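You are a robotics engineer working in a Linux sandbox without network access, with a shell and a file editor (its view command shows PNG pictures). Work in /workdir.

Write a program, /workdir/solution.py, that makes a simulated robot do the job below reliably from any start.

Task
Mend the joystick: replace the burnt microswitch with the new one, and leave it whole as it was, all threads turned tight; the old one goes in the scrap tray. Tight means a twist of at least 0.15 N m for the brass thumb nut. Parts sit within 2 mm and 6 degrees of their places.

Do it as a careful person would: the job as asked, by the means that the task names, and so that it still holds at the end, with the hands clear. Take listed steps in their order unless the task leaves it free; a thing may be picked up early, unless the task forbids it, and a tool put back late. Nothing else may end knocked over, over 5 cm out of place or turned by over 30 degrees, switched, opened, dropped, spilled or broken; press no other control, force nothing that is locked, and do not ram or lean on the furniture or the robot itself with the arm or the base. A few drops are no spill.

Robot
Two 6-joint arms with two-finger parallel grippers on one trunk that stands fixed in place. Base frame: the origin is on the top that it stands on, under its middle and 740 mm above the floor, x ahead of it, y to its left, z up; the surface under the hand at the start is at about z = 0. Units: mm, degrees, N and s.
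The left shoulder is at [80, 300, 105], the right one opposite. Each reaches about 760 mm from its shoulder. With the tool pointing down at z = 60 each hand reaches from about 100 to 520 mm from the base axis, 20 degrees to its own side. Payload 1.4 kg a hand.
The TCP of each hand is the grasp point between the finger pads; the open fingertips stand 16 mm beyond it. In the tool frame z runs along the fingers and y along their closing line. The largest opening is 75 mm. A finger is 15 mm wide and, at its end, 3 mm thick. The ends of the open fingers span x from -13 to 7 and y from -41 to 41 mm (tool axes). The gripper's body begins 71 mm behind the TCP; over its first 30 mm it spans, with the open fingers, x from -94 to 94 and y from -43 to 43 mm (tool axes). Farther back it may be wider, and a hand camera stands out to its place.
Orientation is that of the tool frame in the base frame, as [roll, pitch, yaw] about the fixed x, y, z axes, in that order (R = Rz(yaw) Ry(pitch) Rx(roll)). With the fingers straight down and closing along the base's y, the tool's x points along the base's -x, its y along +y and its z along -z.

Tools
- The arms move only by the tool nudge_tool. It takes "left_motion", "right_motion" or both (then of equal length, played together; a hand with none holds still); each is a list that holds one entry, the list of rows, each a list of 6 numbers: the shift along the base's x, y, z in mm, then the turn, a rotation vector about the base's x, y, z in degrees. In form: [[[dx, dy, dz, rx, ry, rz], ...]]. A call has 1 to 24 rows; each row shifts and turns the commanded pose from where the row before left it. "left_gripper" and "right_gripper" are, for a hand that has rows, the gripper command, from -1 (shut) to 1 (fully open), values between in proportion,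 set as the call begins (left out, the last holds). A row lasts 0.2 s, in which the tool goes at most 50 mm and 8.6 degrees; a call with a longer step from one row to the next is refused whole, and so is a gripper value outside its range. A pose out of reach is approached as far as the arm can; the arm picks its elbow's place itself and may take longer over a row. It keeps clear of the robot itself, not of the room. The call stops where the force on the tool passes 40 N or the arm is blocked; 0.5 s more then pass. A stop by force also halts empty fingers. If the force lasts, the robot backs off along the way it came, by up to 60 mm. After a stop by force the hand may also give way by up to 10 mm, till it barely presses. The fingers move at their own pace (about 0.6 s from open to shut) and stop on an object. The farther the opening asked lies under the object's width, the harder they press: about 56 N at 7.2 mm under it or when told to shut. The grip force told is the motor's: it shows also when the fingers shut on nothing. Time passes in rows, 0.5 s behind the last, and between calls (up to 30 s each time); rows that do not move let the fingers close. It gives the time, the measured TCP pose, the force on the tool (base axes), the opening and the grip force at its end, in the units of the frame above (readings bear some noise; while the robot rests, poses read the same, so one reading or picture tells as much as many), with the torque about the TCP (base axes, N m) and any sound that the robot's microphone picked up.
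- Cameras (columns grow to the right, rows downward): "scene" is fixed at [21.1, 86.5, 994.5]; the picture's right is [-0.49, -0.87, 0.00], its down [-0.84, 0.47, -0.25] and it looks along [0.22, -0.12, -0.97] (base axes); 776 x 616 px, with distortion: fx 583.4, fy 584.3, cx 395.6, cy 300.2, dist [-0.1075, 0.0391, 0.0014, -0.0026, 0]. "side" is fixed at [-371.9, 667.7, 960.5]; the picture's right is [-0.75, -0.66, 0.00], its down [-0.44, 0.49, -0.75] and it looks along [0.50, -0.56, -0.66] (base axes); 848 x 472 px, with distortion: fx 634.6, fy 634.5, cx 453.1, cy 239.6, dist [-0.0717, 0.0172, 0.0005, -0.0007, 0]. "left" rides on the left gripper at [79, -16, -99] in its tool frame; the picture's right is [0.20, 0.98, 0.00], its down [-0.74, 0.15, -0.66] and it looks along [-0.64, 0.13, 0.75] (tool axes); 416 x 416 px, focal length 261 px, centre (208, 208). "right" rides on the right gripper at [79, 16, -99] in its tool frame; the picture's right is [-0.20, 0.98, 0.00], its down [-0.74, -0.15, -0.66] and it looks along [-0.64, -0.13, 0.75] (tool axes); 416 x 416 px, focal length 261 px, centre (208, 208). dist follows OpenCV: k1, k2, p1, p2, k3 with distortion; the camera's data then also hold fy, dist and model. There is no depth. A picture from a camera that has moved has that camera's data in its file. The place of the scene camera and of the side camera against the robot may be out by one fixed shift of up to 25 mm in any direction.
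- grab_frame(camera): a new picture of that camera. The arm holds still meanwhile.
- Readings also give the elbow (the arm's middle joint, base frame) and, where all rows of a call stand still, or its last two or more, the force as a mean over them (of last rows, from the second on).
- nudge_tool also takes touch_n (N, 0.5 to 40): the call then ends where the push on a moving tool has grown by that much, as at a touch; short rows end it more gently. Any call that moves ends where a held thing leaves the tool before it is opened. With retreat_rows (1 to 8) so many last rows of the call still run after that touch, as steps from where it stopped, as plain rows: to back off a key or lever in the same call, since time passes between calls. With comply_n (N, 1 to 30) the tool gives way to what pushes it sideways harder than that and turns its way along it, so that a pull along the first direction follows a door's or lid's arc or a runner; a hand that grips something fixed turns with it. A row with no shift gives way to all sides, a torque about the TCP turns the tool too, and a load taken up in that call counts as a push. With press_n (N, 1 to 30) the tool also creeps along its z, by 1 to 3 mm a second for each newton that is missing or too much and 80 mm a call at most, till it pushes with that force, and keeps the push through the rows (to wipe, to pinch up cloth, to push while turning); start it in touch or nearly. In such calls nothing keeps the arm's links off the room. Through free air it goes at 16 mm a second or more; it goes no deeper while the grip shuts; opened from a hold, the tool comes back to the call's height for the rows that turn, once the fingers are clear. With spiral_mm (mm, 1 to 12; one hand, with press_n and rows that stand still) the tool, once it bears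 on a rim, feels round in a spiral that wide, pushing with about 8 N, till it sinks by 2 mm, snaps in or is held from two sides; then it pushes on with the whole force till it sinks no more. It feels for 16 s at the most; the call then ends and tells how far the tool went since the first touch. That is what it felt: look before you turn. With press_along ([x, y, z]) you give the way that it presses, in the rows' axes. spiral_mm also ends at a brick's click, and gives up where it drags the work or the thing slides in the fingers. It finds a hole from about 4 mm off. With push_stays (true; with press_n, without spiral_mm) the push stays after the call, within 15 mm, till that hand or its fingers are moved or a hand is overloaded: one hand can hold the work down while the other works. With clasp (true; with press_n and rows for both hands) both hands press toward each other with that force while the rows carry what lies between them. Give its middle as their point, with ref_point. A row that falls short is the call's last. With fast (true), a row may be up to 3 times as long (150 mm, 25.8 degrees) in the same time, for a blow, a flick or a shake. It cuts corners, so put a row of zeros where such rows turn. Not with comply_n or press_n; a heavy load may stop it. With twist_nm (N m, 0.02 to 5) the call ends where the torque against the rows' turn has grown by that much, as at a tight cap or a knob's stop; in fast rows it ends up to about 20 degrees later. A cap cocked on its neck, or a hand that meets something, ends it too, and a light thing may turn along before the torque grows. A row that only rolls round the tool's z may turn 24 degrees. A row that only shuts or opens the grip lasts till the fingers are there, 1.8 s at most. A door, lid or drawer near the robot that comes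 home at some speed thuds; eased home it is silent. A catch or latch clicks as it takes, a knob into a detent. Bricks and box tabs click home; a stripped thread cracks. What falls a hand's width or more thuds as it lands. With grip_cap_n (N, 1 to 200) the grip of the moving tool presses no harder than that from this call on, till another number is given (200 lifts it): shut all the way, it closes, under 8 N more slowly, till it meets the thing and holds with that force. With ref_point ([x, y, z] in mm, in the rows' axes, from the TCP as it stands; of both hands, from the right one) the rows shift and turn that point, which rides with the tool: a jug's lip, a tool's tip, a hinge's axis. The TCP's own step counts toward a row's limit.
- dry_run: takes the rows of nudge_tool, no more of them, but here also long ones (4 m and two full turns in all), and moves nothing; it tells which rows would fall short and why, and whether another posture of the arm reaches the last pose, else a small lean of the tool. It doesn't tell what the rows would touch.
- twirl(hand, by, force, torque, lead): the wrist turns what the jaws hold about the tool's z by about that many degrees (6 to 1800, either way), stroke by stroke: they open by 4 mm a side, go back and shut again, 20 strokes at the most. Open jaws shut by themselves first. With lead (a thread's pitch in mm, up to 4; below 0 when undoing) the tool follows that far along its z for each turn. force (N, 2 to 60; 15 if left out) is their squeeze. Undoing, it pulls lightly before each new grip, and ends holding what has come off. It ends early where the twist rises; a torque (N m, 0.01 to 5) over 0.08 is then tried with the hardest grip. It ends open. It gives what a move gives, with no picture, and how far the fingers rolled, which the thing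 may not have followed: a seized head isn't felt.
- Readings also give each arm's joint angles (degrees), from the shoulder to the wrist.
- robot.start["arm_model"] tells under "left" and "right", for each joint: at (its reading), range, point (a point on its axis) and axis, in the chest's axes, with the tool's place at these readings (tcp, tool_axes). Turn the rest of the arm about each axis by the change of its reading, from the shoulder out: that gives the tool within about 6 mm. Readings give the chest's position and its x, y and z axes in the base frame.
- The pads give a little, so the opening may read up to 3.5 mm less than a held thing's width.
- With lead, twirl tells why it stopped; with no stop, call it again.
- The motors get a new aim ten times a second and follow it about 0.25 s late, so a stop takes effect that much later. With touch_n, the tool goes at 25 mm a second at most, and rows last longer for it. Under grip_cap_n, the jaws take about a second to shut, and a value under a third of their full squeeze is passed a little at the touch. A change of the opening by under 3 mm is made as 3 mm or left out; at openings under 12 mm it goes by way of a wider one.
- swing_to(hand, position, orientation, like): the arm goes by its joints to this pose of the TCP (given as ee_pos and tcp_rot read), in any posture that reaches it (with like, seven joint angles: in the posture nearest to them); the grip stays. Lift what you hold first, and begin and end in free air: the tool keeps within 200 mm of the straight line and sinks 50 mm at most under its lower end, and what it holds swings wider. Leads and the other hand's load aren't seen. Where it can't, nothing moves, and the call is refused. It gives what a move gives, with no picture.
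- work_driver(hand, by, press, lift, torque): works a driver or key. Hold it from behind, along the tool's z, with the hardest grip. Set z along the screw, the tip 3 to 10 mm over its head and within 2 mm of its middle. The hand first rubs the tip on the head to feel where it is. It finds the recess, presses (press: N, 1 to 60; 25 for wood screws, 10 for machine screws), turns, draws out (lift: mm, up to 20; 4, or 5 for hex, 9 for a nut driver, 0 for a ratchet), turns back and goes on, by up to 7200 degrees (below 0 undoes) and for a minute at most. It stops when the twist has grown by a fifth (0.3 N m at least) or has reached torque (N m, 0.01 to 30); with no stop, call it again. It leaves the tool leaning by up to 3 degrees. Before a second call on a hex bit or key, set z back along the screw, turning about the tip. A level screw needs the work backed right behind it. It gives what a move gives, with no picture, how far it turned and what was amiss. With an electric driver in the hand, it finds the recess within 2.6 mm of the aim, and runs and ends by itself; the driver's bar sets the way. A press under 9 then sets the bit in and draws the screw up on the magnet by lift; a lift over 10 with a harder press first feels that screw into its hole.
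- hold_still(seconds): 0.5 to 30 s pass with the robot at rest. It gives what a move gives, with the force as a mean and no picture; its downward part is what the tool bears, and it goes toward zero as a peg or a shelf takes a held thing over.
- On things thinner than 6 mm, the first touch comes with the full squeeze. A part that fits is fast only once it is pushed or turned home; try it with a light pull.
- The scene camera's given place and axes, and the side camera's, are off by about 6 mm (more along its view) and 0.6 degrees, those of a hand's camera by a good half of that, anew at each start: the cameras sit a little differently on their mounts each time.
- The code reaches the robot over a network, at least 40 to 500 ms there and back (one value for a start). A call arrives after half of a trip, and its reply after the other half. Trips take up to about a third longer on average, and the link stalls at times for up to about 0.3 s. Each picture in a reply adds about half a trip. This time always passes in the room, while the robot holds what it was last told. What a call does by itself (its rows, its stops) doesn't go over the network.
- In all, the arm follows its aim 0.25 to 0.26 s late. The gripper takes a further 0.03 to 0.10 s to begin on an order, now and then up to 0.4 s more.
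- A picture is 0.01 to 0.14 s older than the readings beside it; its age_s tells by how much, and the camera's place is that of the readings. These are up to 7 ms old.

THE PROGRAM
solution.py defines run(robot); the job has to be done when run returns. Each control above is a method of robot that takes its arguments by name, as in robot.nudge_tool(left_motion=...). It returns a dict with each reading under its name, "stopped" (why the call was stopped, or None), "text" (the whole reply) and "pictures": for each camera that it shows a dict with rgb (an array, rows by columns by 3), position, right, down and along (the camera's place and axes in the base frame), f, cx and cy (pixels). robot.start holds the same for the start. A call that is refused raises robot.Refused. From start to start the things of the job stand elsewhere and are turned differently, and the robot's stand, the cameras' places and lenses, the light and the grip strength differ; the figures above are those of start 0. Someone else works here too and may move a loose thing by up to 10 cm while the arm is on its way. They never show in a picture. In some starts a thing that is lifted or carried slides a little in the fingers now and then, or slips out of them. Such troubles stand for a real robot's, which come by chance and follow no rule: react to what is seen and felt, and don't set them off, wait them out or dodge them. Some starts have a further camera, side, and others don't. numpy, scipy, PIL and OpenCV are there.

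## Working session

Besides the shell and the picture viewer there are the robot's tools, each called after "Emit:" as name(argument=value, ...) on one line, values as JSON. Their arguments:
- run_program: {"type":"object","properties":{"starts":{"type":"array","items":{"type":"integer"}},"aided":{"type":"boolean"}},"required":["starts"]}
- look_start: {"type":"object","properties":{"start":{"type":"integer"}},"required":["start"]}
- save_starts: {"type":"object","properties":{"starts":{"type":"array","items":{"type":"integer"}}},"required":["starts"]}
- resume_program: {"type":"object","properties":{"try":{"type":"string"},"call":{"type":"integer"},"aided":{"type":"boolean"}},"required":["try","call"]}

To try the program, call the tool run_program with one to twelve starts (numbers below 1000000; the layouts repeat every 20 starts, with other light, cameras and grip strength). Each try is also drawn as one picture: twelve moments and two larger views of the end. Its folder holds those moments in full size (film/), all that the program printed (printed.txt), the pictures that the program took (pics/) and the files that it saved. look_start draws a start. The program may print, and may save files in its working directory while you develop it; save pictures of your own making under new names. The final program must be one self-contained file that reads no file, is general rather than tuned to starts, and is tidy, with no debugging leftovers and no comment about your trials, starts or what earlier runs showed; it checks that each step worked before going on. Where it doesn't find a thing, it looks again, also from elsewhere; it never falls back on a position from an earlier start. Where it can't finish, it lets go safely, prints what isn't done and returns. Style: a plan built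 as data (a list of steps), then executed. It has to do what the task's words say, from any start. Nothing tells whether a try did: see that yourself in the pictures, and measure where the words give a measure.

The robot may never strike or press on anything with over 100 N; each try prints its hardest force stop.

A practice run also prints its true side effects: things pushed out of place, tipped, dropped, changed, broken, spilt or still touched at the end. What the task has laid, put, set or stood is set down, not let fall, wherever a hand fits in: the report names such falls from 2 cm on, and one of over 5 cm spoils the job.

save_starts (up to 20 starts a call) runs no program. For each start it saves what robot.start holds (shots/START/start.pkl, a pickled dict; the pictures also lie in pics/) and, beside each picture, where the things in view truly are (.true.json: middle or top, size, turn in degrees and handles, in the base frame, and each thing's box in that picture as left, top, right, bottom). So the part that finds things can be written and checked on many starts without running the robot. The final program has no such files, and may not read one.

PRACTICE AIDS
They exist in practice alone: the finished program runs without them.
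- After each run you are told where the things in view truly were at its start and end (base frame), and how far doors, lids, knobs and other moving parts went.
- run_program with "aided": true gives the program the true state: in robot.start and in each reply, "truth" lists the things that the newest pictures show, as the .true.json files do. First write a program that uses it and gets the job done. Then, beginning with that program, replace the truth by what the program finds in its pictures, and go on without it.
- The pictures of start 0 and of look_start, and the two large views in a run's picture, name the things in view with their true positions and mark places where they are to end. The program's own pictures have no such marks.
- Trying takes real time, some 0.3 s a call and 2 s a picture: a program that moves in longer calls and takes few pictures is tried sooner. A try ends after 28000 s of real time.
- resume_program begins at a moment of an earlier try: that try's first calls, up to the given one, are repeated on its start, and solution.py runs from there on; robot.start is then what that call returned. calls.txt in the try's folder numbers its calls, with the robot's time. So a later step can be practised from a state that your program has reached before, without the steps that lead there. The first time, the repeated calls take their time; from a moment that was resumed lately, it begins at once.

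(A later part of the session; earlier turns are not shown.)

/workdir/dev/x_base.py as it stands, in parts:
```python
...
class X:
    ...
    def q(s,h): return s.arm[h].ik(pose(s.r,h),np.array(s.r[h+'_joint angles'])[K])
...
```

View /workdir/out/m.png

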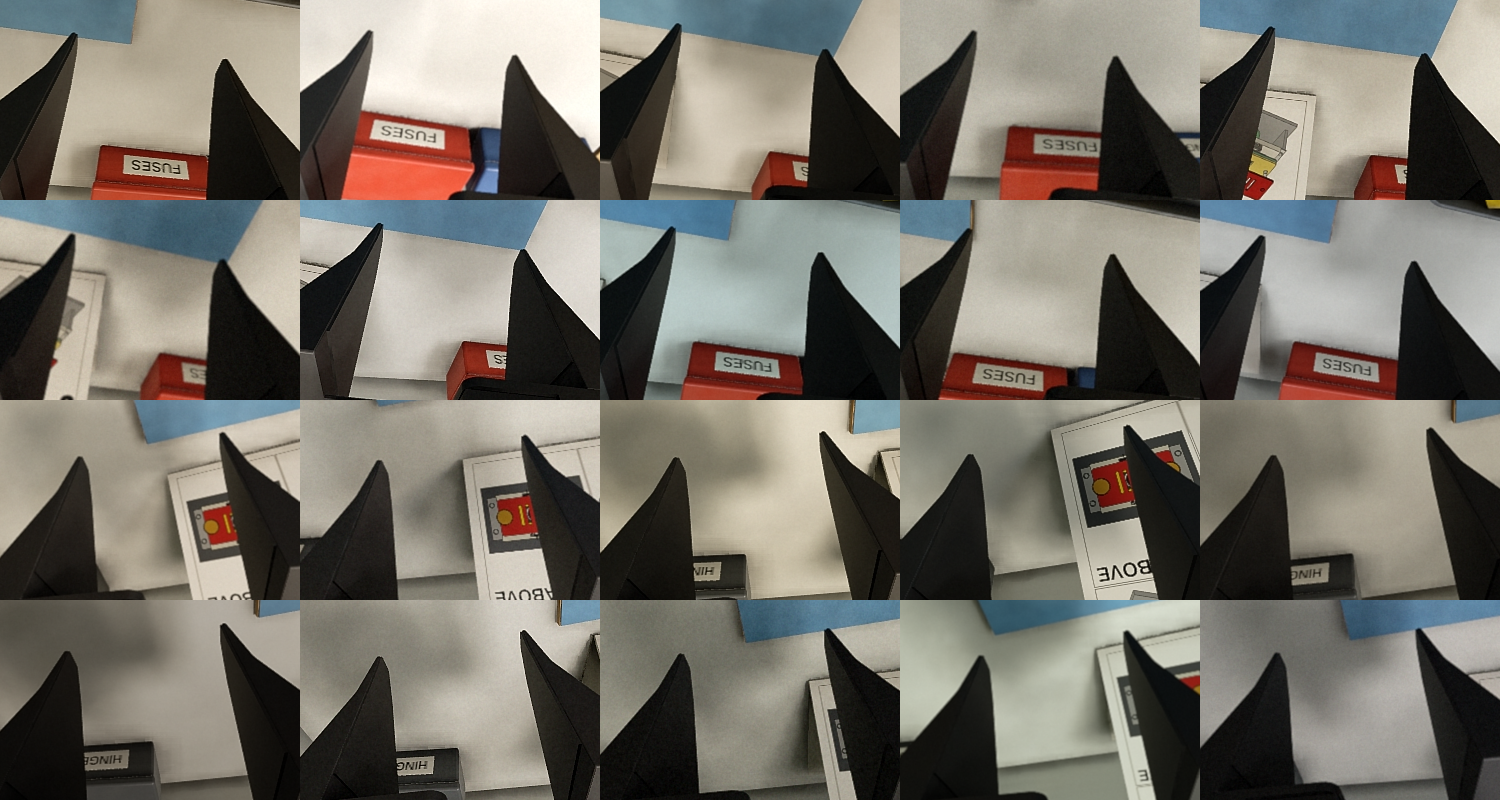

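View /workdir/out/m2.png

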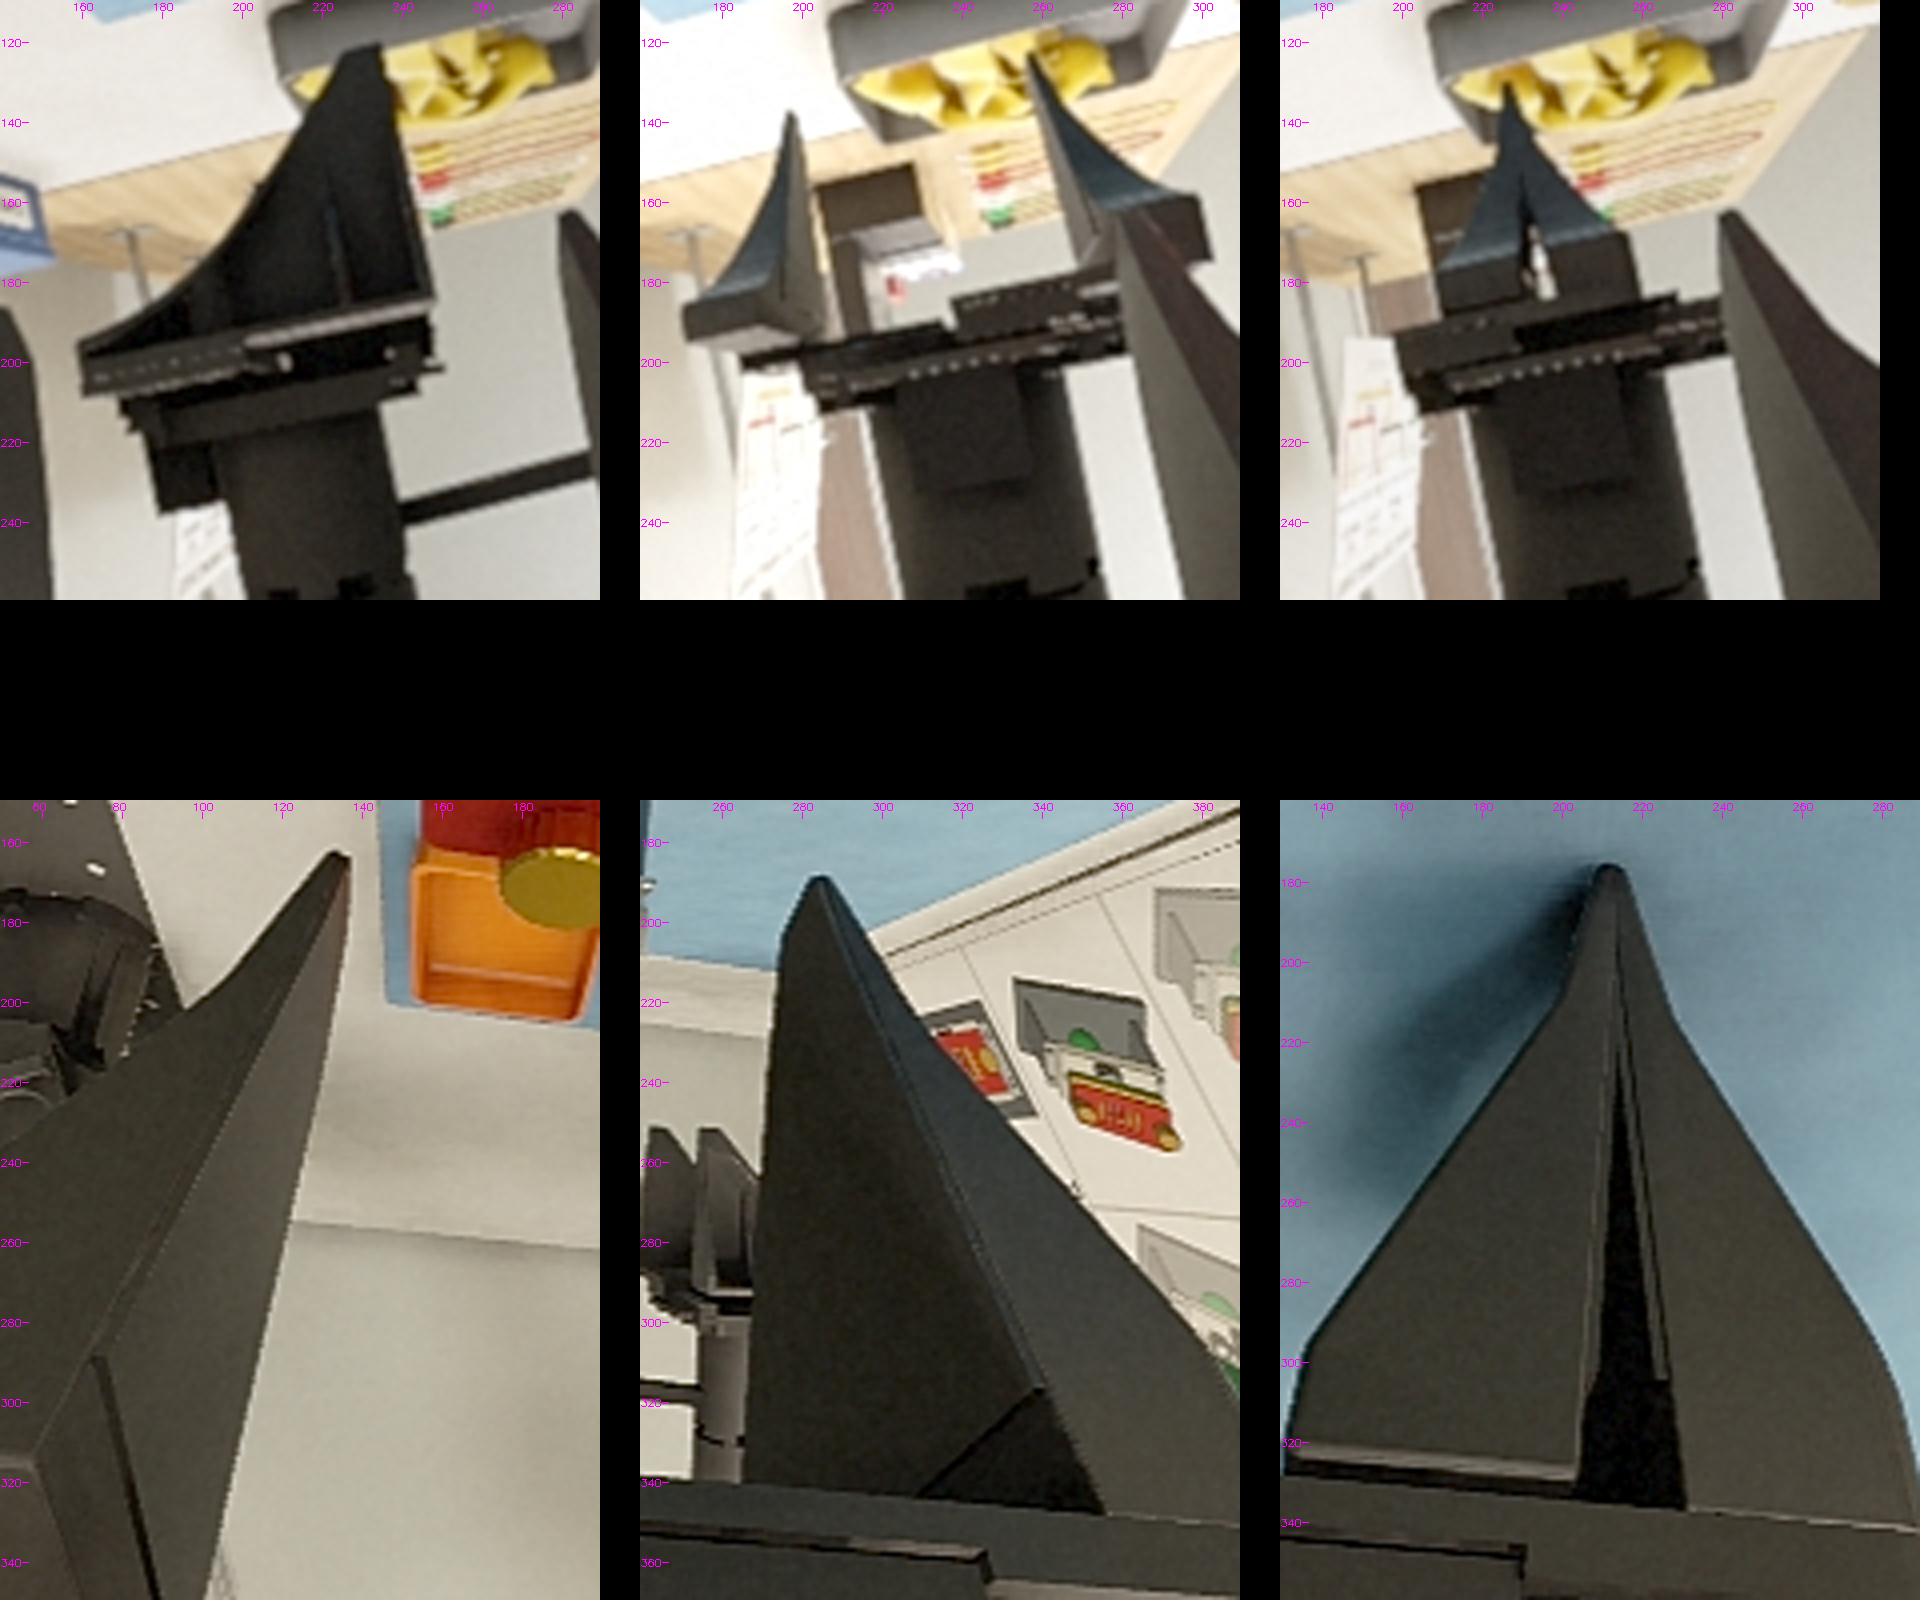

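```bash
cd /workdir; cat > dev/a_geom.py <<'E'
import numpy as np
import cv2
from scipy.ndimage import gaussian_filter1d
from scipy.spatial.transform import Rotation

HANDS = ("left", "right")


# ---------------------------------------------------------------- poses (4 x 4; mm, degrees)

def pose(p=(0, 0, 0), turn=(0, 0, 0)):
    T = np.eye(4)
    T[:3, :3] = cv2.Rodrigues(np.radians(np.asarray(turn, float)))[0]
    T[:3, 3] = p
    return T


def flat(x, y, z=0.0, yaw=0.0):
    return pose((x, y, z), (0, 0, yaw))


def inv(T):
    U = np.eye(4)
    U[:3, :3] = T[:3, :3].T
    U[:3, 3] = -T[:3, :3].T @ T[:3, 3]
    return U


def apply(T, points):
    return np.asarray(points, float) @ T[:3, :3].T + T[:3, 3]


def gap(A, B):
    """Shift and turn, in the outer frame's axes, that take pose B to pose A."""
    turn = Rotation.from_matrix(A[:3, :3] @ B[:3, :3].T).as_rotvec(degrees=True)
    return np.r_[A[:3, 3] - B[:3, 3], turn]


def moved(T, step):
    """The pose after a shift and a turn about its own origin, in the outer frame's axes."""
    step = np.r_[step, np.zeros(6 - len(step))]
    U = pose(turn=step[3:]) @ T
    U[:3, 3] = T[:3, 3] + step[:3]
    return U


def yaw_of(T):
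    return np.degrees(np.arctan2(T[1, 0], T[0, 0]))


def tilt_of(T):
    return np.degrees(np.arccos(np.clip(T[2, 2], -1, 1)))


def wrap(angle, period=360.0):
    return (angle + period / 2) % period - period / 2


def unit(v):
    return v / (np.linalg.norm(v, axis=-1, keepdims=True) + 1e-12)


norm = np.linalg.norm

E
cat > dev/b_shape.py <<'E'
# ---------------------------------------------------------------- shapes

# Surface colours: hue, hue tolerance, least and most saturation, least and most brightness.
COLOURS = {
    "any": (0, 1e4, -1, 2, -1, 9),
    "grey": (0, 1e4, -1, 0.35, 0.06, 9),
    "white": (0, 1e4, -1, 0.30, 0.30, 9),
    "black": (0, 1e4, -1, 2, -1, 0.35),
    "red": (3, 12, 0.25, 2, 0.05, 9),
    "yellow": (50, 12, 0.30, 2, 0.10, 9),
    "brass": (44, 18, 0.15, 2, 0.10, 9),
    "green": (145, 28, 0.25, 2, 0.03, 9),
    "blue": (205, 15, 0.22, 2, 0.10, 9),
    "orange": (24, 10, 0.50, 2, 0.15, 9),
    "brown": (15, 22, 0.25, 2, -1, 0.50),
}
COLOUR = {name: k for k, name in enumerate(COLOURS)}
COLOUR_TABLE = np.array(list(COLOURS.values()), float)
SHARP, SMOOTH, MARK = range(3)
PLANES = 18
UP = np.array([0.0, 0.0, 1.0])


def rectangle(sx, sy, r=0.0, at=(0, 0), n=3):
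    """Outline of a rectangle with rounded corners, anticlockwise."""
    points = []
    for k, (i, j) in enumerate(((1, 1), (-1, 1), (-1, -1), (1, -1))):
        for a in np.radians(90 * k + np.linspace(0, 90, n + 1 if r else 1)):
            points.append((i * (sx / 2 - r) + r * np.cos(a), j * (sy / 2 - r) + r * np.sin(a)))
    return np.array(points) + at


def circle(r, at=(0, 0), n=16):
    a = np.arange(n) * 2 * np.pi / n
    return r * 2 / (1 + np.cos(np.pi / n) * 0.5 + np.cos(np.pi / n) ** 0.5 * 0.5) * np.c_[np.cos(a), np.sin(a)] + at


class Shape:
    """A rigid thing as convex solids, which hide things, and short pieces of edge."""

    def __init__(self, piece=6.0):
        self.piece = piece
        self.edge_rows, self.solid_rows = [], []
        self.corners = []

    def edge(self, a, b, n1, n2, kind=SHARP, inside="any"):
        a, b = np.asarray(a, float), np.asarray(b, float)
        n = max(1, int(norm(b - a) / self.piece + 0.513))
        for k in range(n):
            self.edge_rows.append(np.r_[a + (b - a) * (k + 0.5) / n, (b - a) / (2 * n), n1, n2, kind, COLOUR[inside]])

    def solid(self, planes, colour, corners):
        spare = np.tile([0, 0, 1, 1e6], (PLANES - len(planes), 1))
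        self.solid_rows.append((np.vstack([planes, spare]), COLOUR[colour]))
        self.corners.append(np.asarray(corners, float))

    def prism(self, outline, z0, z1, colour, top=True, foot=True, sides=True):
        after = np.roll(outline, -1, axis=0)
        along = unit(after - outline)
        out = np.c_[along[:, 1], -along[:, 0], np.zeros(len(along))]
        for k, (a, b) in enumerate(zip(outline, after)):
            if top:
                self.edge((*a, z1), (*b, z1), out[k], UP)
            if foot:
                self.edge((*a, z0), (*b, z0), out[k], -UP)
            if sides:
                self.edge((*a, z0), (*a, z1), out[k], out[k - 1], SHARP if out[k] @ out[k - 1] < 0.5 else SMOOTH)
        walls = np.c_[out, np.sum(out[:, :2] * outline, axis=1)]
        corners = [(*p, z) for p in outline for z in (z0, z1)]
        self.solid(np.vstack([[0, 0, 1, z1], [0, 0, -1, -z0], walls]), colour, corners)
        return self

    def mark(self, outline, z, inside="any", facing=UP):
        """The rim of a hole or a label on a level face."""
        for a, b in zip(outline, np.roll(outline, -1, axis=0)):
            self.edge((*a, z), (*b, z), facing, unit(np.r_[a[1] - b[1], b[0] - a[0], 0]), MARK, inside)
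        return self

    def done(self):
        rows = np.array(self.edge_rows).reshape(-1, 14)
        self.mid, self.half, self.n1, self.n2 = (rows[:, k:k + 3] for k in (0, 3, 6, 9))
        self.kind, self.inside = rows[:, 12].astype(int), rows[:, 13].astype(int)
        self.planes = np.array([planes for planes, _ in self.solid_rows])
        self.colours = np.array([colour for _, colour in self.solid_rows])
        centres = np.array([(c.min(0) + c.max(0)) / 2 for c in self.corners])
        self.balls = np.c_[centres, [norm(c - m, axis=1).max() for c, m in zip(self.corners, centres)]]
        return self

    def hit(self, origin, rays):
        """Depth, colour and face number of what each ray meets first."""
        depth, colour = np.full(len(rays), np.inf), np.zeros(len(rays), int)
        face = np.full(len(rays), -1)
        to_ball = self.balls[:, :3] - origin
        near = np.sum(to_ball ** 2, axis=1) - (unit(rays) @ to_ball.T) ** 2 <= self.balls[:, 3] ** 2
        for k in np.flatnonzero(near.any(axis=0)):
            i = np.flatnonzero(near[:, k])
            speed = rays[i] @ self.planes[k, :, :3].T
            speed[np.abs(speed) < 1e-12] = 1e-12
            t = (self.planes[k, :, 3] - self.planes[k, :, :3] @ origin) / speed
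            entries = np.where(speed < 0, t, -np.inf)
            enter, leave = entries.max(axis=1), np.where(speed > 0, t, np.inf).min(axis=1)
            first = (enter < leave) & (enter > 0) & (enter < depth[i])
            depth[i[first]], colour[i[first]] = enter[first], self.colours[k]
            face[i[first]] = k * PLANES + entries.argmax(axis=1)[first]
        return depth, colour, face


E
cat > dev/c_vision.py <<'E'
# ---------------------------------------------------------------- fitting shapes to pictures

def likeness(rgb, colour):
    """How well colours (1 is white) pass for the surface colours with these numbers, from 0 to 1."""
    rgb = np.maximum(rgb, 0).astype(np.float32)
    hsv = cv2.cvtColor(rgb.reshape(-1, 1, 3), cv2.COLOR_RGB2HSV).reshape(rgb.shape)
    hue, spread, s0, s1, v0, v1 = np.moveaxis(COLOUR_TABLE[colour], -1, 0)
    value = hsv[..., 2]
    saturation = hsv[..., 1] * value / (value + 0.02)
    off = (np.maximum(np.abs(wrap(hsv[..., 0] - hue)) - spread, 0) / 8) ** 2
    off = off + (np.maximum(np.maximum(s0 - saturation, saturation - s1), 0) / 0.08) ** 2
    off = off + (np.maximum(np.maximum(v0 - value, value - v1), 0) / (0.03 + 0.2 * value)) ** 2
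    return np.exp(-0.5 * off)


class Picture:
    """A hand camera's picture. Shapes are given to it with their poses in the camera's frame."""

    def __init__(self, data, gain=1.0):
        self.rgb = np.ascontiguousarray(data["rgb"] / 255.0 * gain, np.float32)
        self.f = data["f"]
        self.centre = np.array([data["cx"], data["cy"]]) - 0.5
        self.size = np.array(self.rgb.shape[1::-1])
        self.read_pose = np.eye(4)
        axes = np.array([data["right"], data["down"], data["along"]]).T
        self.read_pose[:3, :3] = Rotation.from_matrix(axes).as_matrix()
        self.read_pose[:3, 3] = data["position"]

    def project(self, points):
        return points[..., :2] / np.maximum(points[..., 2:], 1.0) * self.f + self.centre

    def rays(self, pixels):
        return np.concatenate([(pixels - self.centre) / self.f, np.ones((*pixels.shape[:-1], 1))], axis=-1)

    def within(self, pixels, margin=2):
        return np.all((pixels >= margin) & (pixels <= self.size - 1 - margin), axis=-1)

    def sample(self, pixels):
        grid = pixels.reshape(len(pixels), -1, 2).astype(np.float32)
        colours = cv2.remap(self.rgb, grid[..., 0], grid[..., 1], cv2.INTER_LINEAR, borderMode=cv2.BORDER_REPLICATE)
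        return colours.reshape(*pixels.shape[:-1], 3)

    def trace(self, pixels, bodies):
        """Depth, colour, face and body number of what the pixels should show."""
        rays = self.rays(pixels)
        depth = np.full(len(rays), np.inf)
        colour, face, body = np.zeros(len(rays), int), np.full(len(rays), -1), np.full(len(rays), -1)
        for k, (shape, T) in enumerate(bodies):
            d, c, f = shape.hit(inv(T)[:3, 3], rays @ T[:3, :3])
            nearer = d < depth
            depth[nearer], colour[nearer], face[nearer], body[nearer] = d[nearer], c[nearer], f[nearer], k
        return depth, colour, face, body


class Outline:
    """The pieces of edge of some bodies that a picture should show, and the edges found near them."""

    def __init__(self, picture, bodies, others, reach, veils=()):
        mid, half, n1, n2 = (np.vstack([getattr(s, name) @ T[:3, :3].T for s, T in bodies])
                             for name in ("mid", "half", "n1", "n2"))
        mid += np.vstack([np.tile(T[:3, 3], (len(s.mid), 1)) for s, T in bodies])
        kind, inside = (np.concatenate([getattr(s, name) for s, _ in bodies]) for name in ("kind", "inside"))
        f1, f2 = -np.sum(n1 * unit(mid), axis=1), -np.sum(n2 * unit(mid), axis=1)
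        facing = np.select([kind == SHARP, kind == SMOOTH], [np.maximum(f1, f2) > 0, f1 * f2 < 0], f1 > 0.1)
        at = picture.project(mid)
        span = picture.project(mid + half) - at
        keep = np.flatnonzero(facing & (mid[:, 2] > 15) & picture.within(at, 4) & (norm(span, axis=1) > 0.4))
        across = unit(span[keep]) @ [[0, 1], [-1, 0]]
        probes = np.vstack([at[keep], at[keep] - 1.5 * across, at[keep] + 1.5 * across])
        depth, colour, face, body = (a.reshape(3, -1) for a in picture.trace(probes, [*bodies, *others]))
        z = mid[keep, 2]
        marked = kind[keep] == MARK
        seen = depth[0] > z - 1.0
        seen &= marked | (face[1] != face[2]) | (body[1] != body[2])
        seen &= np.all((body[1:] < len(bodies)) | (depth[1:] > z - 8), axis=0)
        for shift in ((0, 0), (4, 0), (-4, 0), (0, 4)) if veils else ():
            seen &= picture.trace(at[keep] + shift, veils)[0] > z
        inward = np.sum((picture.project(mid[keep] + n2[keep]) - at[keep]) * across, axis=1) > 0
        colour[1] = np.where(marked & ~inward, inside[keep], colour[1])
        colour[2] = np.where(marked & inward, inside[keep], colour[2])
        self.index = keep = keep[seen]
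        self.points, self.at, self.span, self.across = mid[keep], at[keep], span[keep], across[seen]
        self.colours = colour[1:, seen]
        crease = (self.colours[0] == self.colours[1]) & (self.colours[0] != COLOUR["any"])
        self.weight = np.minimum(norm(self.span, axis=1) / 3.0, 1.0) * np.where(crease, 0.35, 1.0)
        self.picture = picture
        if len(keep):
            self.find_edges(reach)

    def find_edges(self, reach, most=6):
        steps = np.arange(-reach - 3, reach + 3.01, 0.5)
        count = np.arange(len(self.at))[:, None]
        line = self.at[:, None] + steps[:, None] * self.across[:, None]
        band = line[:, :, None] + np.linspace(-0.8, 0.8, 5)[:, None] * self.span[:, None, None]
        profile = self.picture.sample(band).mean(axis=2)
        slope = norm(gaussian_filter1d(profile, 1.4, axis=1, order=1), axis=2) * 2
        slope *= self.picture.within(line, 1)
        before, after = profile[:, :-8], profile[:, 8:]
        left, middle, right = slope[:, 3:-5], slope[:, 4:-4], slope[:, 5:-3]
        strength = (middle / (0.012 + 0.07 * np.maximum(before.max(axis=2), after.max(axis=2)))) ** 3
        worth = strength / (1 + strength) * ((middle > left) & (middle >= right))
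        worth *= 0.1 + 0.9 * likeness(before, self.colours[0][:, None])
        worth *= 0.1 + 0.9 * likeness(after, self.colours[1][:, None])
        place = steps[4:-4] + 0.25 * (left - right) / np.minimum(left - 2 * middle + right, -1e-9)
        best = np.argsort(-worth, axis=1)[:, :most + reach // 4]
        self.worth = worth[count, best]
        self.place = np.where(self.worth > 0, place[count, best], 0.0)

    def rates(self, frame):
        """Pixels that each piece goes across itself for a shift or turn of the bodies in that frame's axes."""
        x, y, z = self.points.T
        u, v = self.across.T
        by_shift = self.picture.f * np.c_[u / z, v / z, -(u * x + v * y) / z ** 2]
        by_turn = np.radians(np.cross(self.points - frame[:3, 3], by_shift))
        return np.c_[by_shift @ frame[:3, :3], by_turn @ frame[:3, :3]]

    def match(self, offsets, blur):
        """Score of the pieces at these offsets, with the edge that each is drawn to and how firmly."""
        near = self.worth * np.exp(-0.5 * ((self.place - offsets[..., None]) / blur) ** 2)
        total = near.sum(axis=-1)
        aim = (near * self.place).sum(axis=-1) / (total + 1e-12)
        score = np.log1p(np.minimum(total, 1.0) / 0.08) @ self.weight
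        return score, aim, self.weight * total / (total + 0.08)


class Fit:
    """Where a frame lies in the camera's frame, how sure that is, and how much of the outline was found."""

    def __init__(self, T, sureness=np.zeros((6, 6)), share=0.0, amount=0.0, outline=None):
        self.T, self.sureness, self.share, self.amount, self.outline = T, sureness, share, amount, outline


def fit(picture, parts, guess, doubt, others=(), veils=(), evidence=0.35):
    """Fit parts (shapes with poses in a frame) to a picture.

    guess is the frame's pose in the camera's frame; doubt is the covariance of its shift and turn in its own axes.
    """
    spread = np.linalg.cholesky(doubt + 1e-8 * np.eye(6))
    state, outline = np.zeros(6), None
    random = np.random.default_rng(0)
    for stage in range(4):
        T = guess @ pose(*np.split(spread @ state, 2))
        bodies = [(shape, T @ place) for shape, place in parts]
        outline = Outline(picture, bodies, others, 3, veils)
        if len(outline.at) < 6:
            return Fit(guess)
        rates = outline.rates(T) @ spread
        sway = np.sqrt(np.mean(np.sum(rates ** 2, axis=1)))
        starts, blurs = state[None], (0.9, 0.7, 0.6, 0.6)
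        if stage == 0 or (stage == 1 and sway > 4):
            scale = 1.0 if stage == 0 else 2.5 / sway
            outline.find_edges(int(np.clip(3.5 * sway * scale + 2, 4, 48)))
            starts, blur = seek(outline, rates, state, scale, sway * scale, random, evidence)
            blurs = np.geomspace(blur, 0.8, 8)
        for blur in blurs:
            _, aim, grip = outline.match((starts - state) @ rates.T, blur)
            pull = rates.T * grip[:, None] * evidence / blur ** 2
            starts = np.linalg.solve(pull @ rates + np.eye(6), pull @ (aim + rates @ state)[..., None])[..., 0]
        score, _, grip = outline.match((starts - state) @ rates.T, blurs[-1])
        best = np.argmax(evidence * score - 0.5 * np.sum(starts ** 2, axis=1))
        state, grip = starts[best], grip[best]
    rates = outline.rates(T)
    sureness = rates.T * grip @ rates * evidence / 0.6 ** 2
    return Fit(guess @ pose(*np.split(spread @ state, 2)), sureness, grip.sum() / outline.weight.sum(), grip.sum(), outline)


def seek(outline, rates, state, scale, sway, random, evidence):
    """The most promising of many trial states."""
    blur = float(np.clip(sway / 4, 1.0, 3.0))
    steps = np.arange(-52, 52.01, 0.5)
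    near = outline.worth[:, None] * np.exp(-0.5 * ((outline.place[:, None] - steps[:, None]) / blur) ** 2)
    table = np.log1p(np.minimum(near.sum(axis=2), 1.0) / 0.08) * outline.weight[:, None]
    trials = state + scale * random.normal(size=(int(np.clip(400 * sway, 200, 4000)), 6)) * 1.2
    trials[0] = state
    cells = np.clip(np.rint(((trials - state) @ rates.T + 52) * 2).astype(int), 0, len(steps) - 1)
    score = evidence * table[np.arange(len(table)), cells].sum(axis=1) - 0.5 * np.sum(trials ** 2, axis=1)
    return trials[np.r_[0, np.argsort(-score)[:24]]], blur


E
cat > tools/ld.py <<'E'
import glob,sys,pickle,json
_src=''.join(open(f).read() for f in sorted(glob.glob('/workdir/dev/[a-w]_*.py')))
exec(compile(_src,'/tmp/allsrc.py','exec')); open('/tmp/allsrc.py','w').write(_src)
np.set_printoptions(precision=2,suppress=True,linewidth=220)
def draw(pic,outs,sc=3,box=None,gam=.7,label=''):
    im=(255*np.clip(pic.rgb[...,::-1],0,1)**gam).astype(np.uint8)
    if box is None: box=(0,0,*pic.size)
    x,y,w,h=map(int,box); x=int(np.clip(x,0,pic.size[0]-w)); y=int(np.clip(y,0,pic.size[1]-h))
    im=cv2.resize(im[y:y+h,x:x+w],None,fx=sc,fy=sc,interpolation=cv2.INTER_CUBIC)
    for k,o in enumerate(outs):
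        if o is None or not len(o.at): continue
        g=o.match(np.zeros(len(o.at)),.6)[2]/o.weight
        for a,s,gg in zip(o.at,o.span,g):
            p=((a-.6*s-(x,y)+.5)*sc-.5)*16; q=((a+.6*s-(x,y)+.5)*sc-.5)*16
            cv2.line(im,tuple(p.astype(int)),tuple(q.astype(int)),[(0,255,0),(255,255,0),(255,255,255)][k%3] if gg>.5 else (255,0,255),1,cv2.LINE_AA,4)
    cv2.putText(im,label,(4,14),0,.5,(0,255,255),1)
    return im
def mont(ims,cols,out='/workdir/out/m.png'):
    H=max(i.shape[0] for i in ims);W=max(i.shape[1] for i in ims); rows=-(-len(ims)//cols)
    c=np.zeros((rows*H,cols*W,3),np.uint8)
    for k,i in enumerate(ims): c[k//cols*H:k//cols*H+i.shape[0],k%cols*W:k%cols*W+i.shape[1]]=i
    cv2.imwrite(out,c)
E
cat > tools/geo1.py <<'E'
import sys,time; sys.path.insert(0,'/workdir/tools')
from ld import *
D=dict(bz=18,wx=66,wy0=58,wy1=64,mz0=76,mz1=78,mx=70,my=134,hx=70,hy=110,hz=88,hr=2,pr=5,px=56,py=106,gz=122,gt=3,yz=114,yt=4,lz=105,lt=2,fx=40,nr=12,nz0=125,nz1=135,sx=32,sw=3,sp=9,scx=22,scy=61,scr=4,scz=80,bx=100,by=150,ny=45)
def build(D):
    d=type('d',(),D)
    s=Shape()
    s.prism(rectangle(d.bx,d.by),10,d.bz,'grey')
    for k in (1,-1):
        s.prism(rectangle(d.wx,d.wy1-d.wy0,at=(0,k*(d.wy0+d.wy1)/2)),d.bz,d.mz0,'grey',top=False)
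        s.prism(circle(d.nr,(0,k*d.ny)),d.nz0,d.nz1,'brass',foot=False)
        for j in (1,-1): s.prism(circle(d.scr,(j*d.scx,k*d.scy),8),d.mz1,d.scz,'grey',foot=False)
    s.prism(rectangle(d.mx,d.my),d.mz0,d.mz1,'grey',top=False,sides=False)
    s.prism(rectangle(d.hx,d.hy,d.hr,n=2),d.mz1,d.hz,'white')
    for z,t,c in ((d.gz,d.gt,'red'),(d.yz,d.yt,'yellow'),(d.lz,d.lt,'green')):
        s.prism(rectangle(d.px,d.py,d.pr),z-t,z,c)
        for k in (1,-1): s.prism(rectangle(d.fx,14,at=(0,k*(d.py/2-7))),z-t-5,z-t,c,top=False)
    for k in range(-2,3): s.mark(rectangle(d.sx,d.sw,at=(0,k*d.sp)),d.gz)
    return s.done()
board=Shape().prism(rectangle(260,600,at=(72,0)),0,10,'blue').done()
if __name__=='__main__':
    L=[r for r in pickle.load(open('/workdir/runs/004_start0/log.pkl','rb')) if 'state' in r]
    J=flat(248,-10); S=build(D); ims=[]; res=[]
    for r in L:
        h=list(r['pictures'])[0]
        if h not in HANDS: continue
        pic=Picture(r['pictures'][h]); F=J@pose((0,0,110))
        t=time.time()
        f=fit(pic,[(S,pose((0,0,-110)))],inv(pic.read_pose)@F,np.diag([8,8,8,2,2,2.])**2,[(board,inv(pic.read_pose)@J)])
        C=F@inv(f.T); print(h,gap(C,pic.read_pose),round(f.share,2),round(f.amount),round(time.time()-t,2))
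        res.append((h,r,C))
        if f.outline: ims.append(draw(pic,[f.outline],1.6,(60,0,300,280)))
    mont(ims,5); pickle.dump(res,open('/workdir/out/geo1.pkl','wb'))
E
python3 tools/geo1.py
```

```text
left [ 4.11 -1.56 -3.28  2.57 -0.77 -1.84] 0.61 235 0.2
left [ 3.92 -3.36 -1.6   2.54 -1.54 -1.61] 0.66 133 0.08
left [ 4.82 -1.64 -3.28  2.38 -1.18 -1.81] 0.59 225 0.16
left [ 2.67 -1.41 -0.98  2.49 -0.68 -2.08] 0.6 255 0.21
left [ 3.16 -1.65 -3.06  2.25 -0.32 -2.15] 0.59 262 0.18
left [ 4.08  1.09 -5.51  2.26  0.15 -2.37] 0.58 74 0.05
left [ 3.21 -0.66 -1.27  1.96 -1.06 -1.7 ] 0.78 200 0.13
left [ 1.43  2.11 -1.32  1.68 -1.   -1.12] 0.73 138 0.11
left [ 3.52  3.23 -3.9   2.54 -1.13 -1.27] 0.61 214 0.19
right [-9.2  -8.81 -0.62  0.2   2.47 -2.47] 0.67 128 0.08
right [-8.94 -8.58 -0.82  0.21  2.56 -2.4 ] 0.69 133 0.08
right [-9.04 -8.55 -0.88  0.23  2.52 -2.43] 0.69 133 0.08
right [-8.23 -1.09  4.07 -0.52  1.26 -3.3 ] 0.58 220 0.15
right [-7.32 -7.79  3.36 -0.95  1.4  -3.19] 0.63 149 0.08
right [-7.71 -8.65  3.31 -0.68  1.89 -2.82] 0.7 214 0.14
right [-6.3   0.38  4.23 -0.68  0.75 -3.57] 0.55 222 0.18
right [-7.44 -1.47  3.1   0.42  1.72 -2.65] 0.6 229 0.19
right [-7.   -2.7  -3.1   0.62  0.32 -1.67] 0.58 170 0.14
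```

View /workdir/out/m.png

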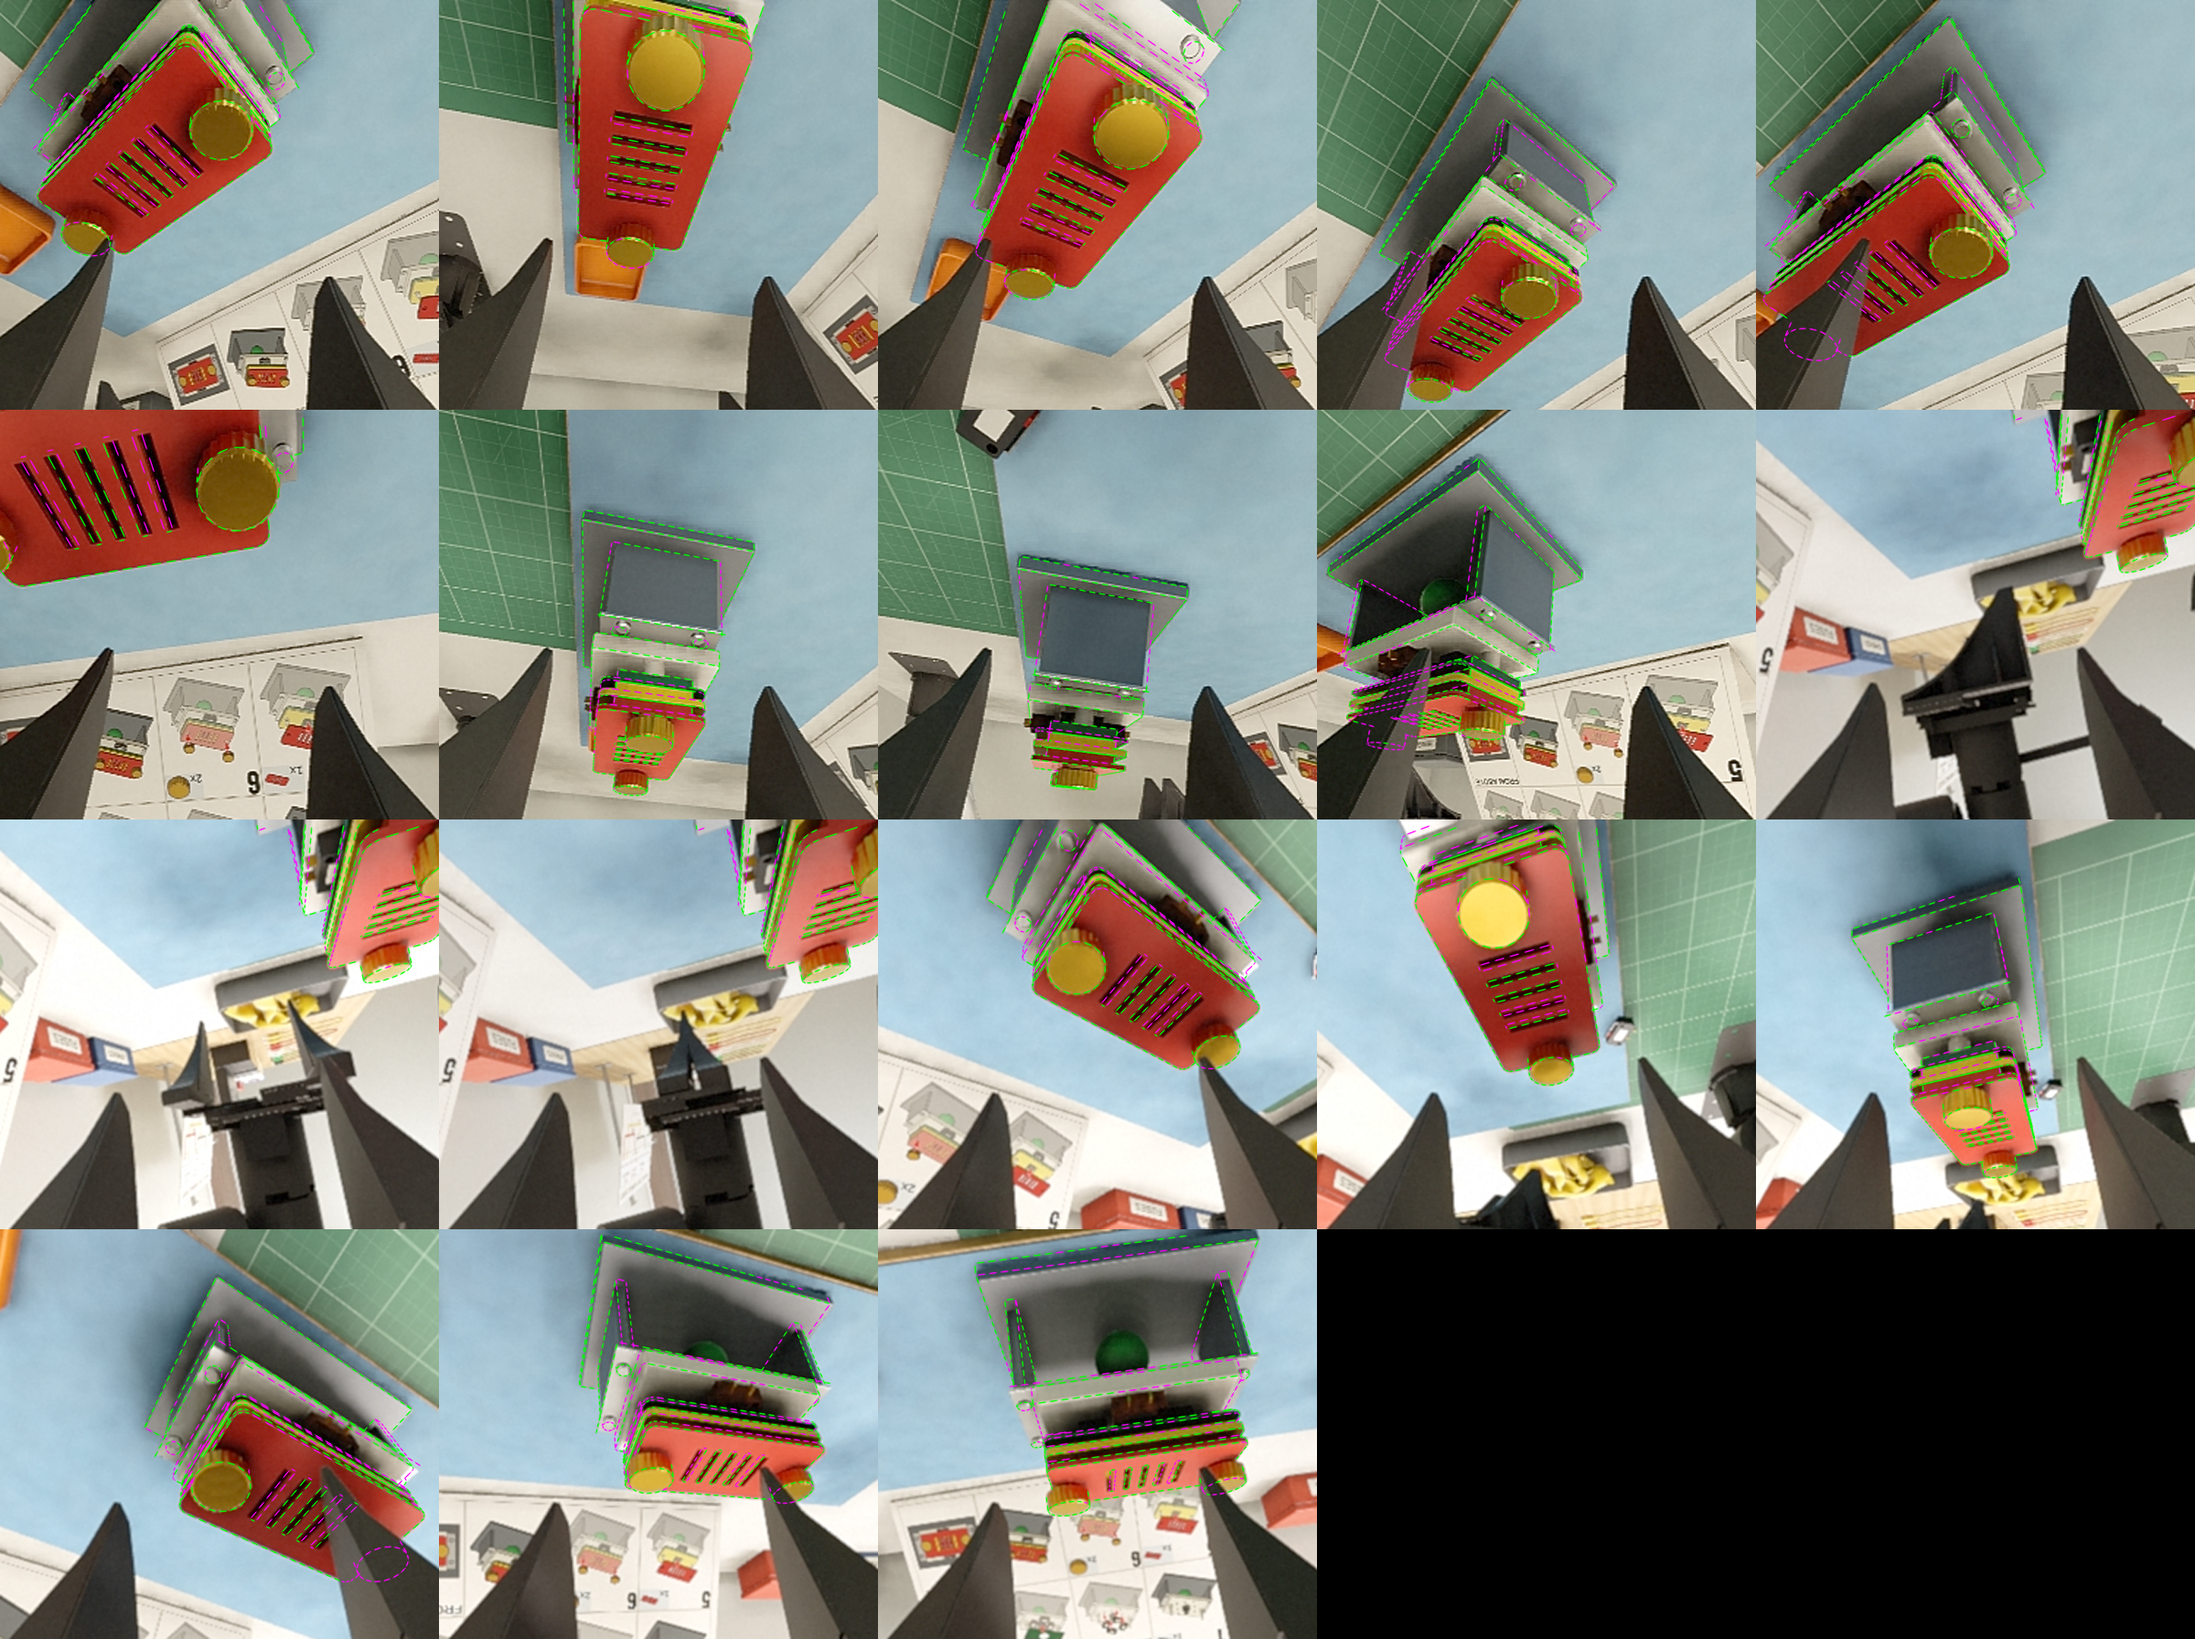

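```bash
cd /workdir; cat > tools/ba.py <<'E'
from ld import *
def ba(build,D,free,views,blurs=(2.5,2,1.5,1.2,1,.8,.7,.6,.6),prior=3.0,verbose=True):
    """views: dicts pic,T (frame in camera),key (passed to build -> [(shape,place)]), others(T)->bodies, veils, sig (6 sigmas), T0"""
    D=dict(D); D0=dict(D); n=len(free)
    for v in views: v.setdefault('T0',v['T'].copy())
    for blur in blurs:
        keys={v.get('key') for v in views}
        mids={};parts={}
        for k in keys:
            parts[k]=build(D,k); m0=np.vstack([apply(p,s.mid) for s,p in parts[k]]); dm=[]
            for f in free:
                for e in (1e-3,-1e-3):
                    m=np.vstack([apply(p,s.mid) for s,p in build({**D,f:D[f]+e},k)])
                    if m.shape==m0.shape: break
                dm.append((m-m0)/e)
            mids[k]=np.array(dm)
        H=np.eye(n)/prior**2; g=np.array([D0[f]-D[f] for f in free])/prior**2; keep=[]
        for v in views:
            T=v['T']; k=v.get('key')
            o=Outline(v['pic'],[(s,T@p) for s,p in parts[k]],v['others'](T) if 'others' in v else [],int(3*blur+1),v.get('veils',()))
            v['o']=o
            if len(o.at)<6: keep.append(None); continue
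            A=o.rates(T); B=np.einsum('nk,pnk->np',A[:,:3],mids[k][:,o.index])
            _,aim,w=o.match(np.zeros(len(A)),blur); v['share']=w.sum()/o.weight.sum(); v['rms']=np.sqrt((w*aim**2).sum()/w.sum()); w=w/.36*.5
            P=np.diag(1/np.array(v.get('sig',[10,10,10,3,3,3.]))**2); e0=gap(inv(T)@v['T0'],np.eye(4))
            Haa=A.T*w@A+P; Hab=A.T*w@B; ga=A.T@(w*aim)+P@e0
            S=np.linalg.solve(Haa,np.c_[Hab,ga]); H+=B.T*w@B-Hab.T@S[:,:-1]; g+=B.T@(w*aim)-Hab.T@S[:,-1]; keep.append(S)
        d=np.linalg.solve(H,g)*(1.5 if blur>1 else 1)
        for f,x in zip(free,d): D[f]+=x
        for v,S in zip(views,keep):
            if S is not None:
                a=S[:,-1]-S[:,:-1]@d; v['T']=v['T']@pose(a[:3],a[3:])
    sd=np.sqrt(np.diag(np.linalg.inv(H)))
    if verbose:
        print(' '.join(f'{f}={D[f]:.2f}({s:.2f})' for f,s in zip(free,sd)))
        print('share',np.array([v.get('share',0) for v in views]),'rms',np.mean([v.get('rms',0) for v in views]))
    return D
E
cat > tools/geo2.py <<'E'
import sys,time; sys.path.insert(0,'/workdir/tools')
from ba import *
import geo1
res=pickle.load(open('/workdir/out/geo1.pkl','rb')); J=flat(248,-10)
D=dict(geo1.D); D.update(sx=30,sw=4,sp=10,wx=64,mx=66,my=132,hx=68)
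for sel in (HANDS,['left'],['right']):
    views=[dict(pic=Picture(r['pictures'][h]),T=inv(C)@J@pose((0,0,110)),others=lambda T:[(geo1.board,T@pose((0,0,-110)))]) for h,r,C in res if h in sel]
    free=[k for k in D if k not in ('gz','ny')]
    D2=ba(lambda D,k:[(geo1.build(D),pose((0,0,-110)))],D,free,views,blurs=(2,2,1.5,1.5,1.2,1.2,1,1,1,.8,.8,.7,.6,.6,.6))
    if sel==HANDS:
        D=D2
        mont([draw(views[i]['pic'],[views[i]['o']],3,b) for i,b in ((4,(60,20,220,220)),(6,(110,60,220,220)),(7,(110,80,220,220)),(8,(50,30,220,220)),(17,(110,0,220,220)),(12,(130,0,220,220)))],3)
        pickle.dump([(h,r,J@pose((0,0,110))@inv(v['T'])) for (h,r,C),v in zip(res,views)],open('/workdir/out/geo2.pkl','wb'))
E
time python3 tools/geo2.py
```

```text
bz=19.16(0.15) wx=60.17(0.19) wy0=59.82(0.19) wy1=65.20(0.13) mz0=74.93(0.25) mz1=77.01(0.12) mx=64.31(0.47) my=134.87(0.31) hx=70.54(0.13) hy=106.43(0.18) hz=87.02(0.12) hr=1.81(0.31) pr=4.27(0.14) px=56.15(0.09) py=105.65(0.14) gt=2.89(0.09) yz=114.06(0.11) yt=4.15(0.12) lz=104.76(0.12) lt=0.42(0.13) fx=39.93(0.24) nr=12.12(0.04) nz0=125.00(3.00) nz1=134.33(0.06) sx=30.01(0.13) sw=3.74(0.06) sp=10.01(0.02) scx=19.97(0.15) scy=61.91(0.17) scr=3.91(0.11) scz=78.41(0.21) bx=100.51(0.17) by=150.29(0.23)
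share [0.7  0.79 0.7  0.69 0.68 0.86 0.81 0.79 0.65 0.77 0.79 0.79 0.7  0.76 0.73 0.68 0.66 0.67] rms 0.38679368554190646
bz=18.01(0.20) wx=60.75(0.27) wy0=60.10(0.43) wy1=65.56(0.20) mz0=74.31(0.32) mz1=77.04(0.18) mx=64.71(0.62) my=135.06(0.42) hx=70.94(0.17) hy=107.03(0.25) hz=86.50(0.18) hr=1.60(0.46) pr=3.78(0.19) px=56.29(0.12) py=105.46(0.19) gt=3.09(0.14) yz=113.74(0.16) yt=3.87(0.17) lz=104.83(0.17) lt=0.45(0.18) fx=40.52(0.31) nr=12.13(0.05) nz0=125.00(3.00) nz1=134.30(0.10) sx=30.12(0.16) sw=3.83(0.08) sp=10.03(0.03) scx=20.06(0.21) scy=61.72(0.24) scr=4.20(0.14) scz=77.55(0.30) bx=101.52(0.22) by=151.25(0.34)
share [0.71 0.78 0.71 0.68 0.69 0.86 0.81 0.78 0.65] rms 0.35065159701870297
bz=19.55(0.23) wx=60.38(0.28) wy0=59.77(0.23) wy1=65.11(0.17) mz0=76.33(0.42) mz1=76.89(0.18) mx=65.55(0.62) my=135.43(0.46) hx=70.61(0.20) hy=106.38(0.26) hz=87.35(0.17) hr=1.96(0.43) pr=5.16(0.22) px=56.22(0.14) py=106.82(0.22) gt=2.79(0.12) yz=114.39(0.16) yt=4.67(0.18) lz=104.45(0.18) lt=0.08(0.21) fx=39.30(0.41) nr=11.93(0.06) nz0=125.00(3.00) nz1=134.64(0.08) sx=29.98(0.22) sw=3.61(0.10) sp=10.06(0.04) scx=20.04(0.25) scy=62.17(0.25) scr=3.68(0.17) scz=78.80(0.35) bx=100.26(0.27) by=150.23(0.32)
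share [0.76 0.78 0.79 0.7  0.76 0.74 0.68 0.66 0.68] rms 0.4022355808505888
real	0m35.282s
user	0m35.379s
sys	0m0.112s
```

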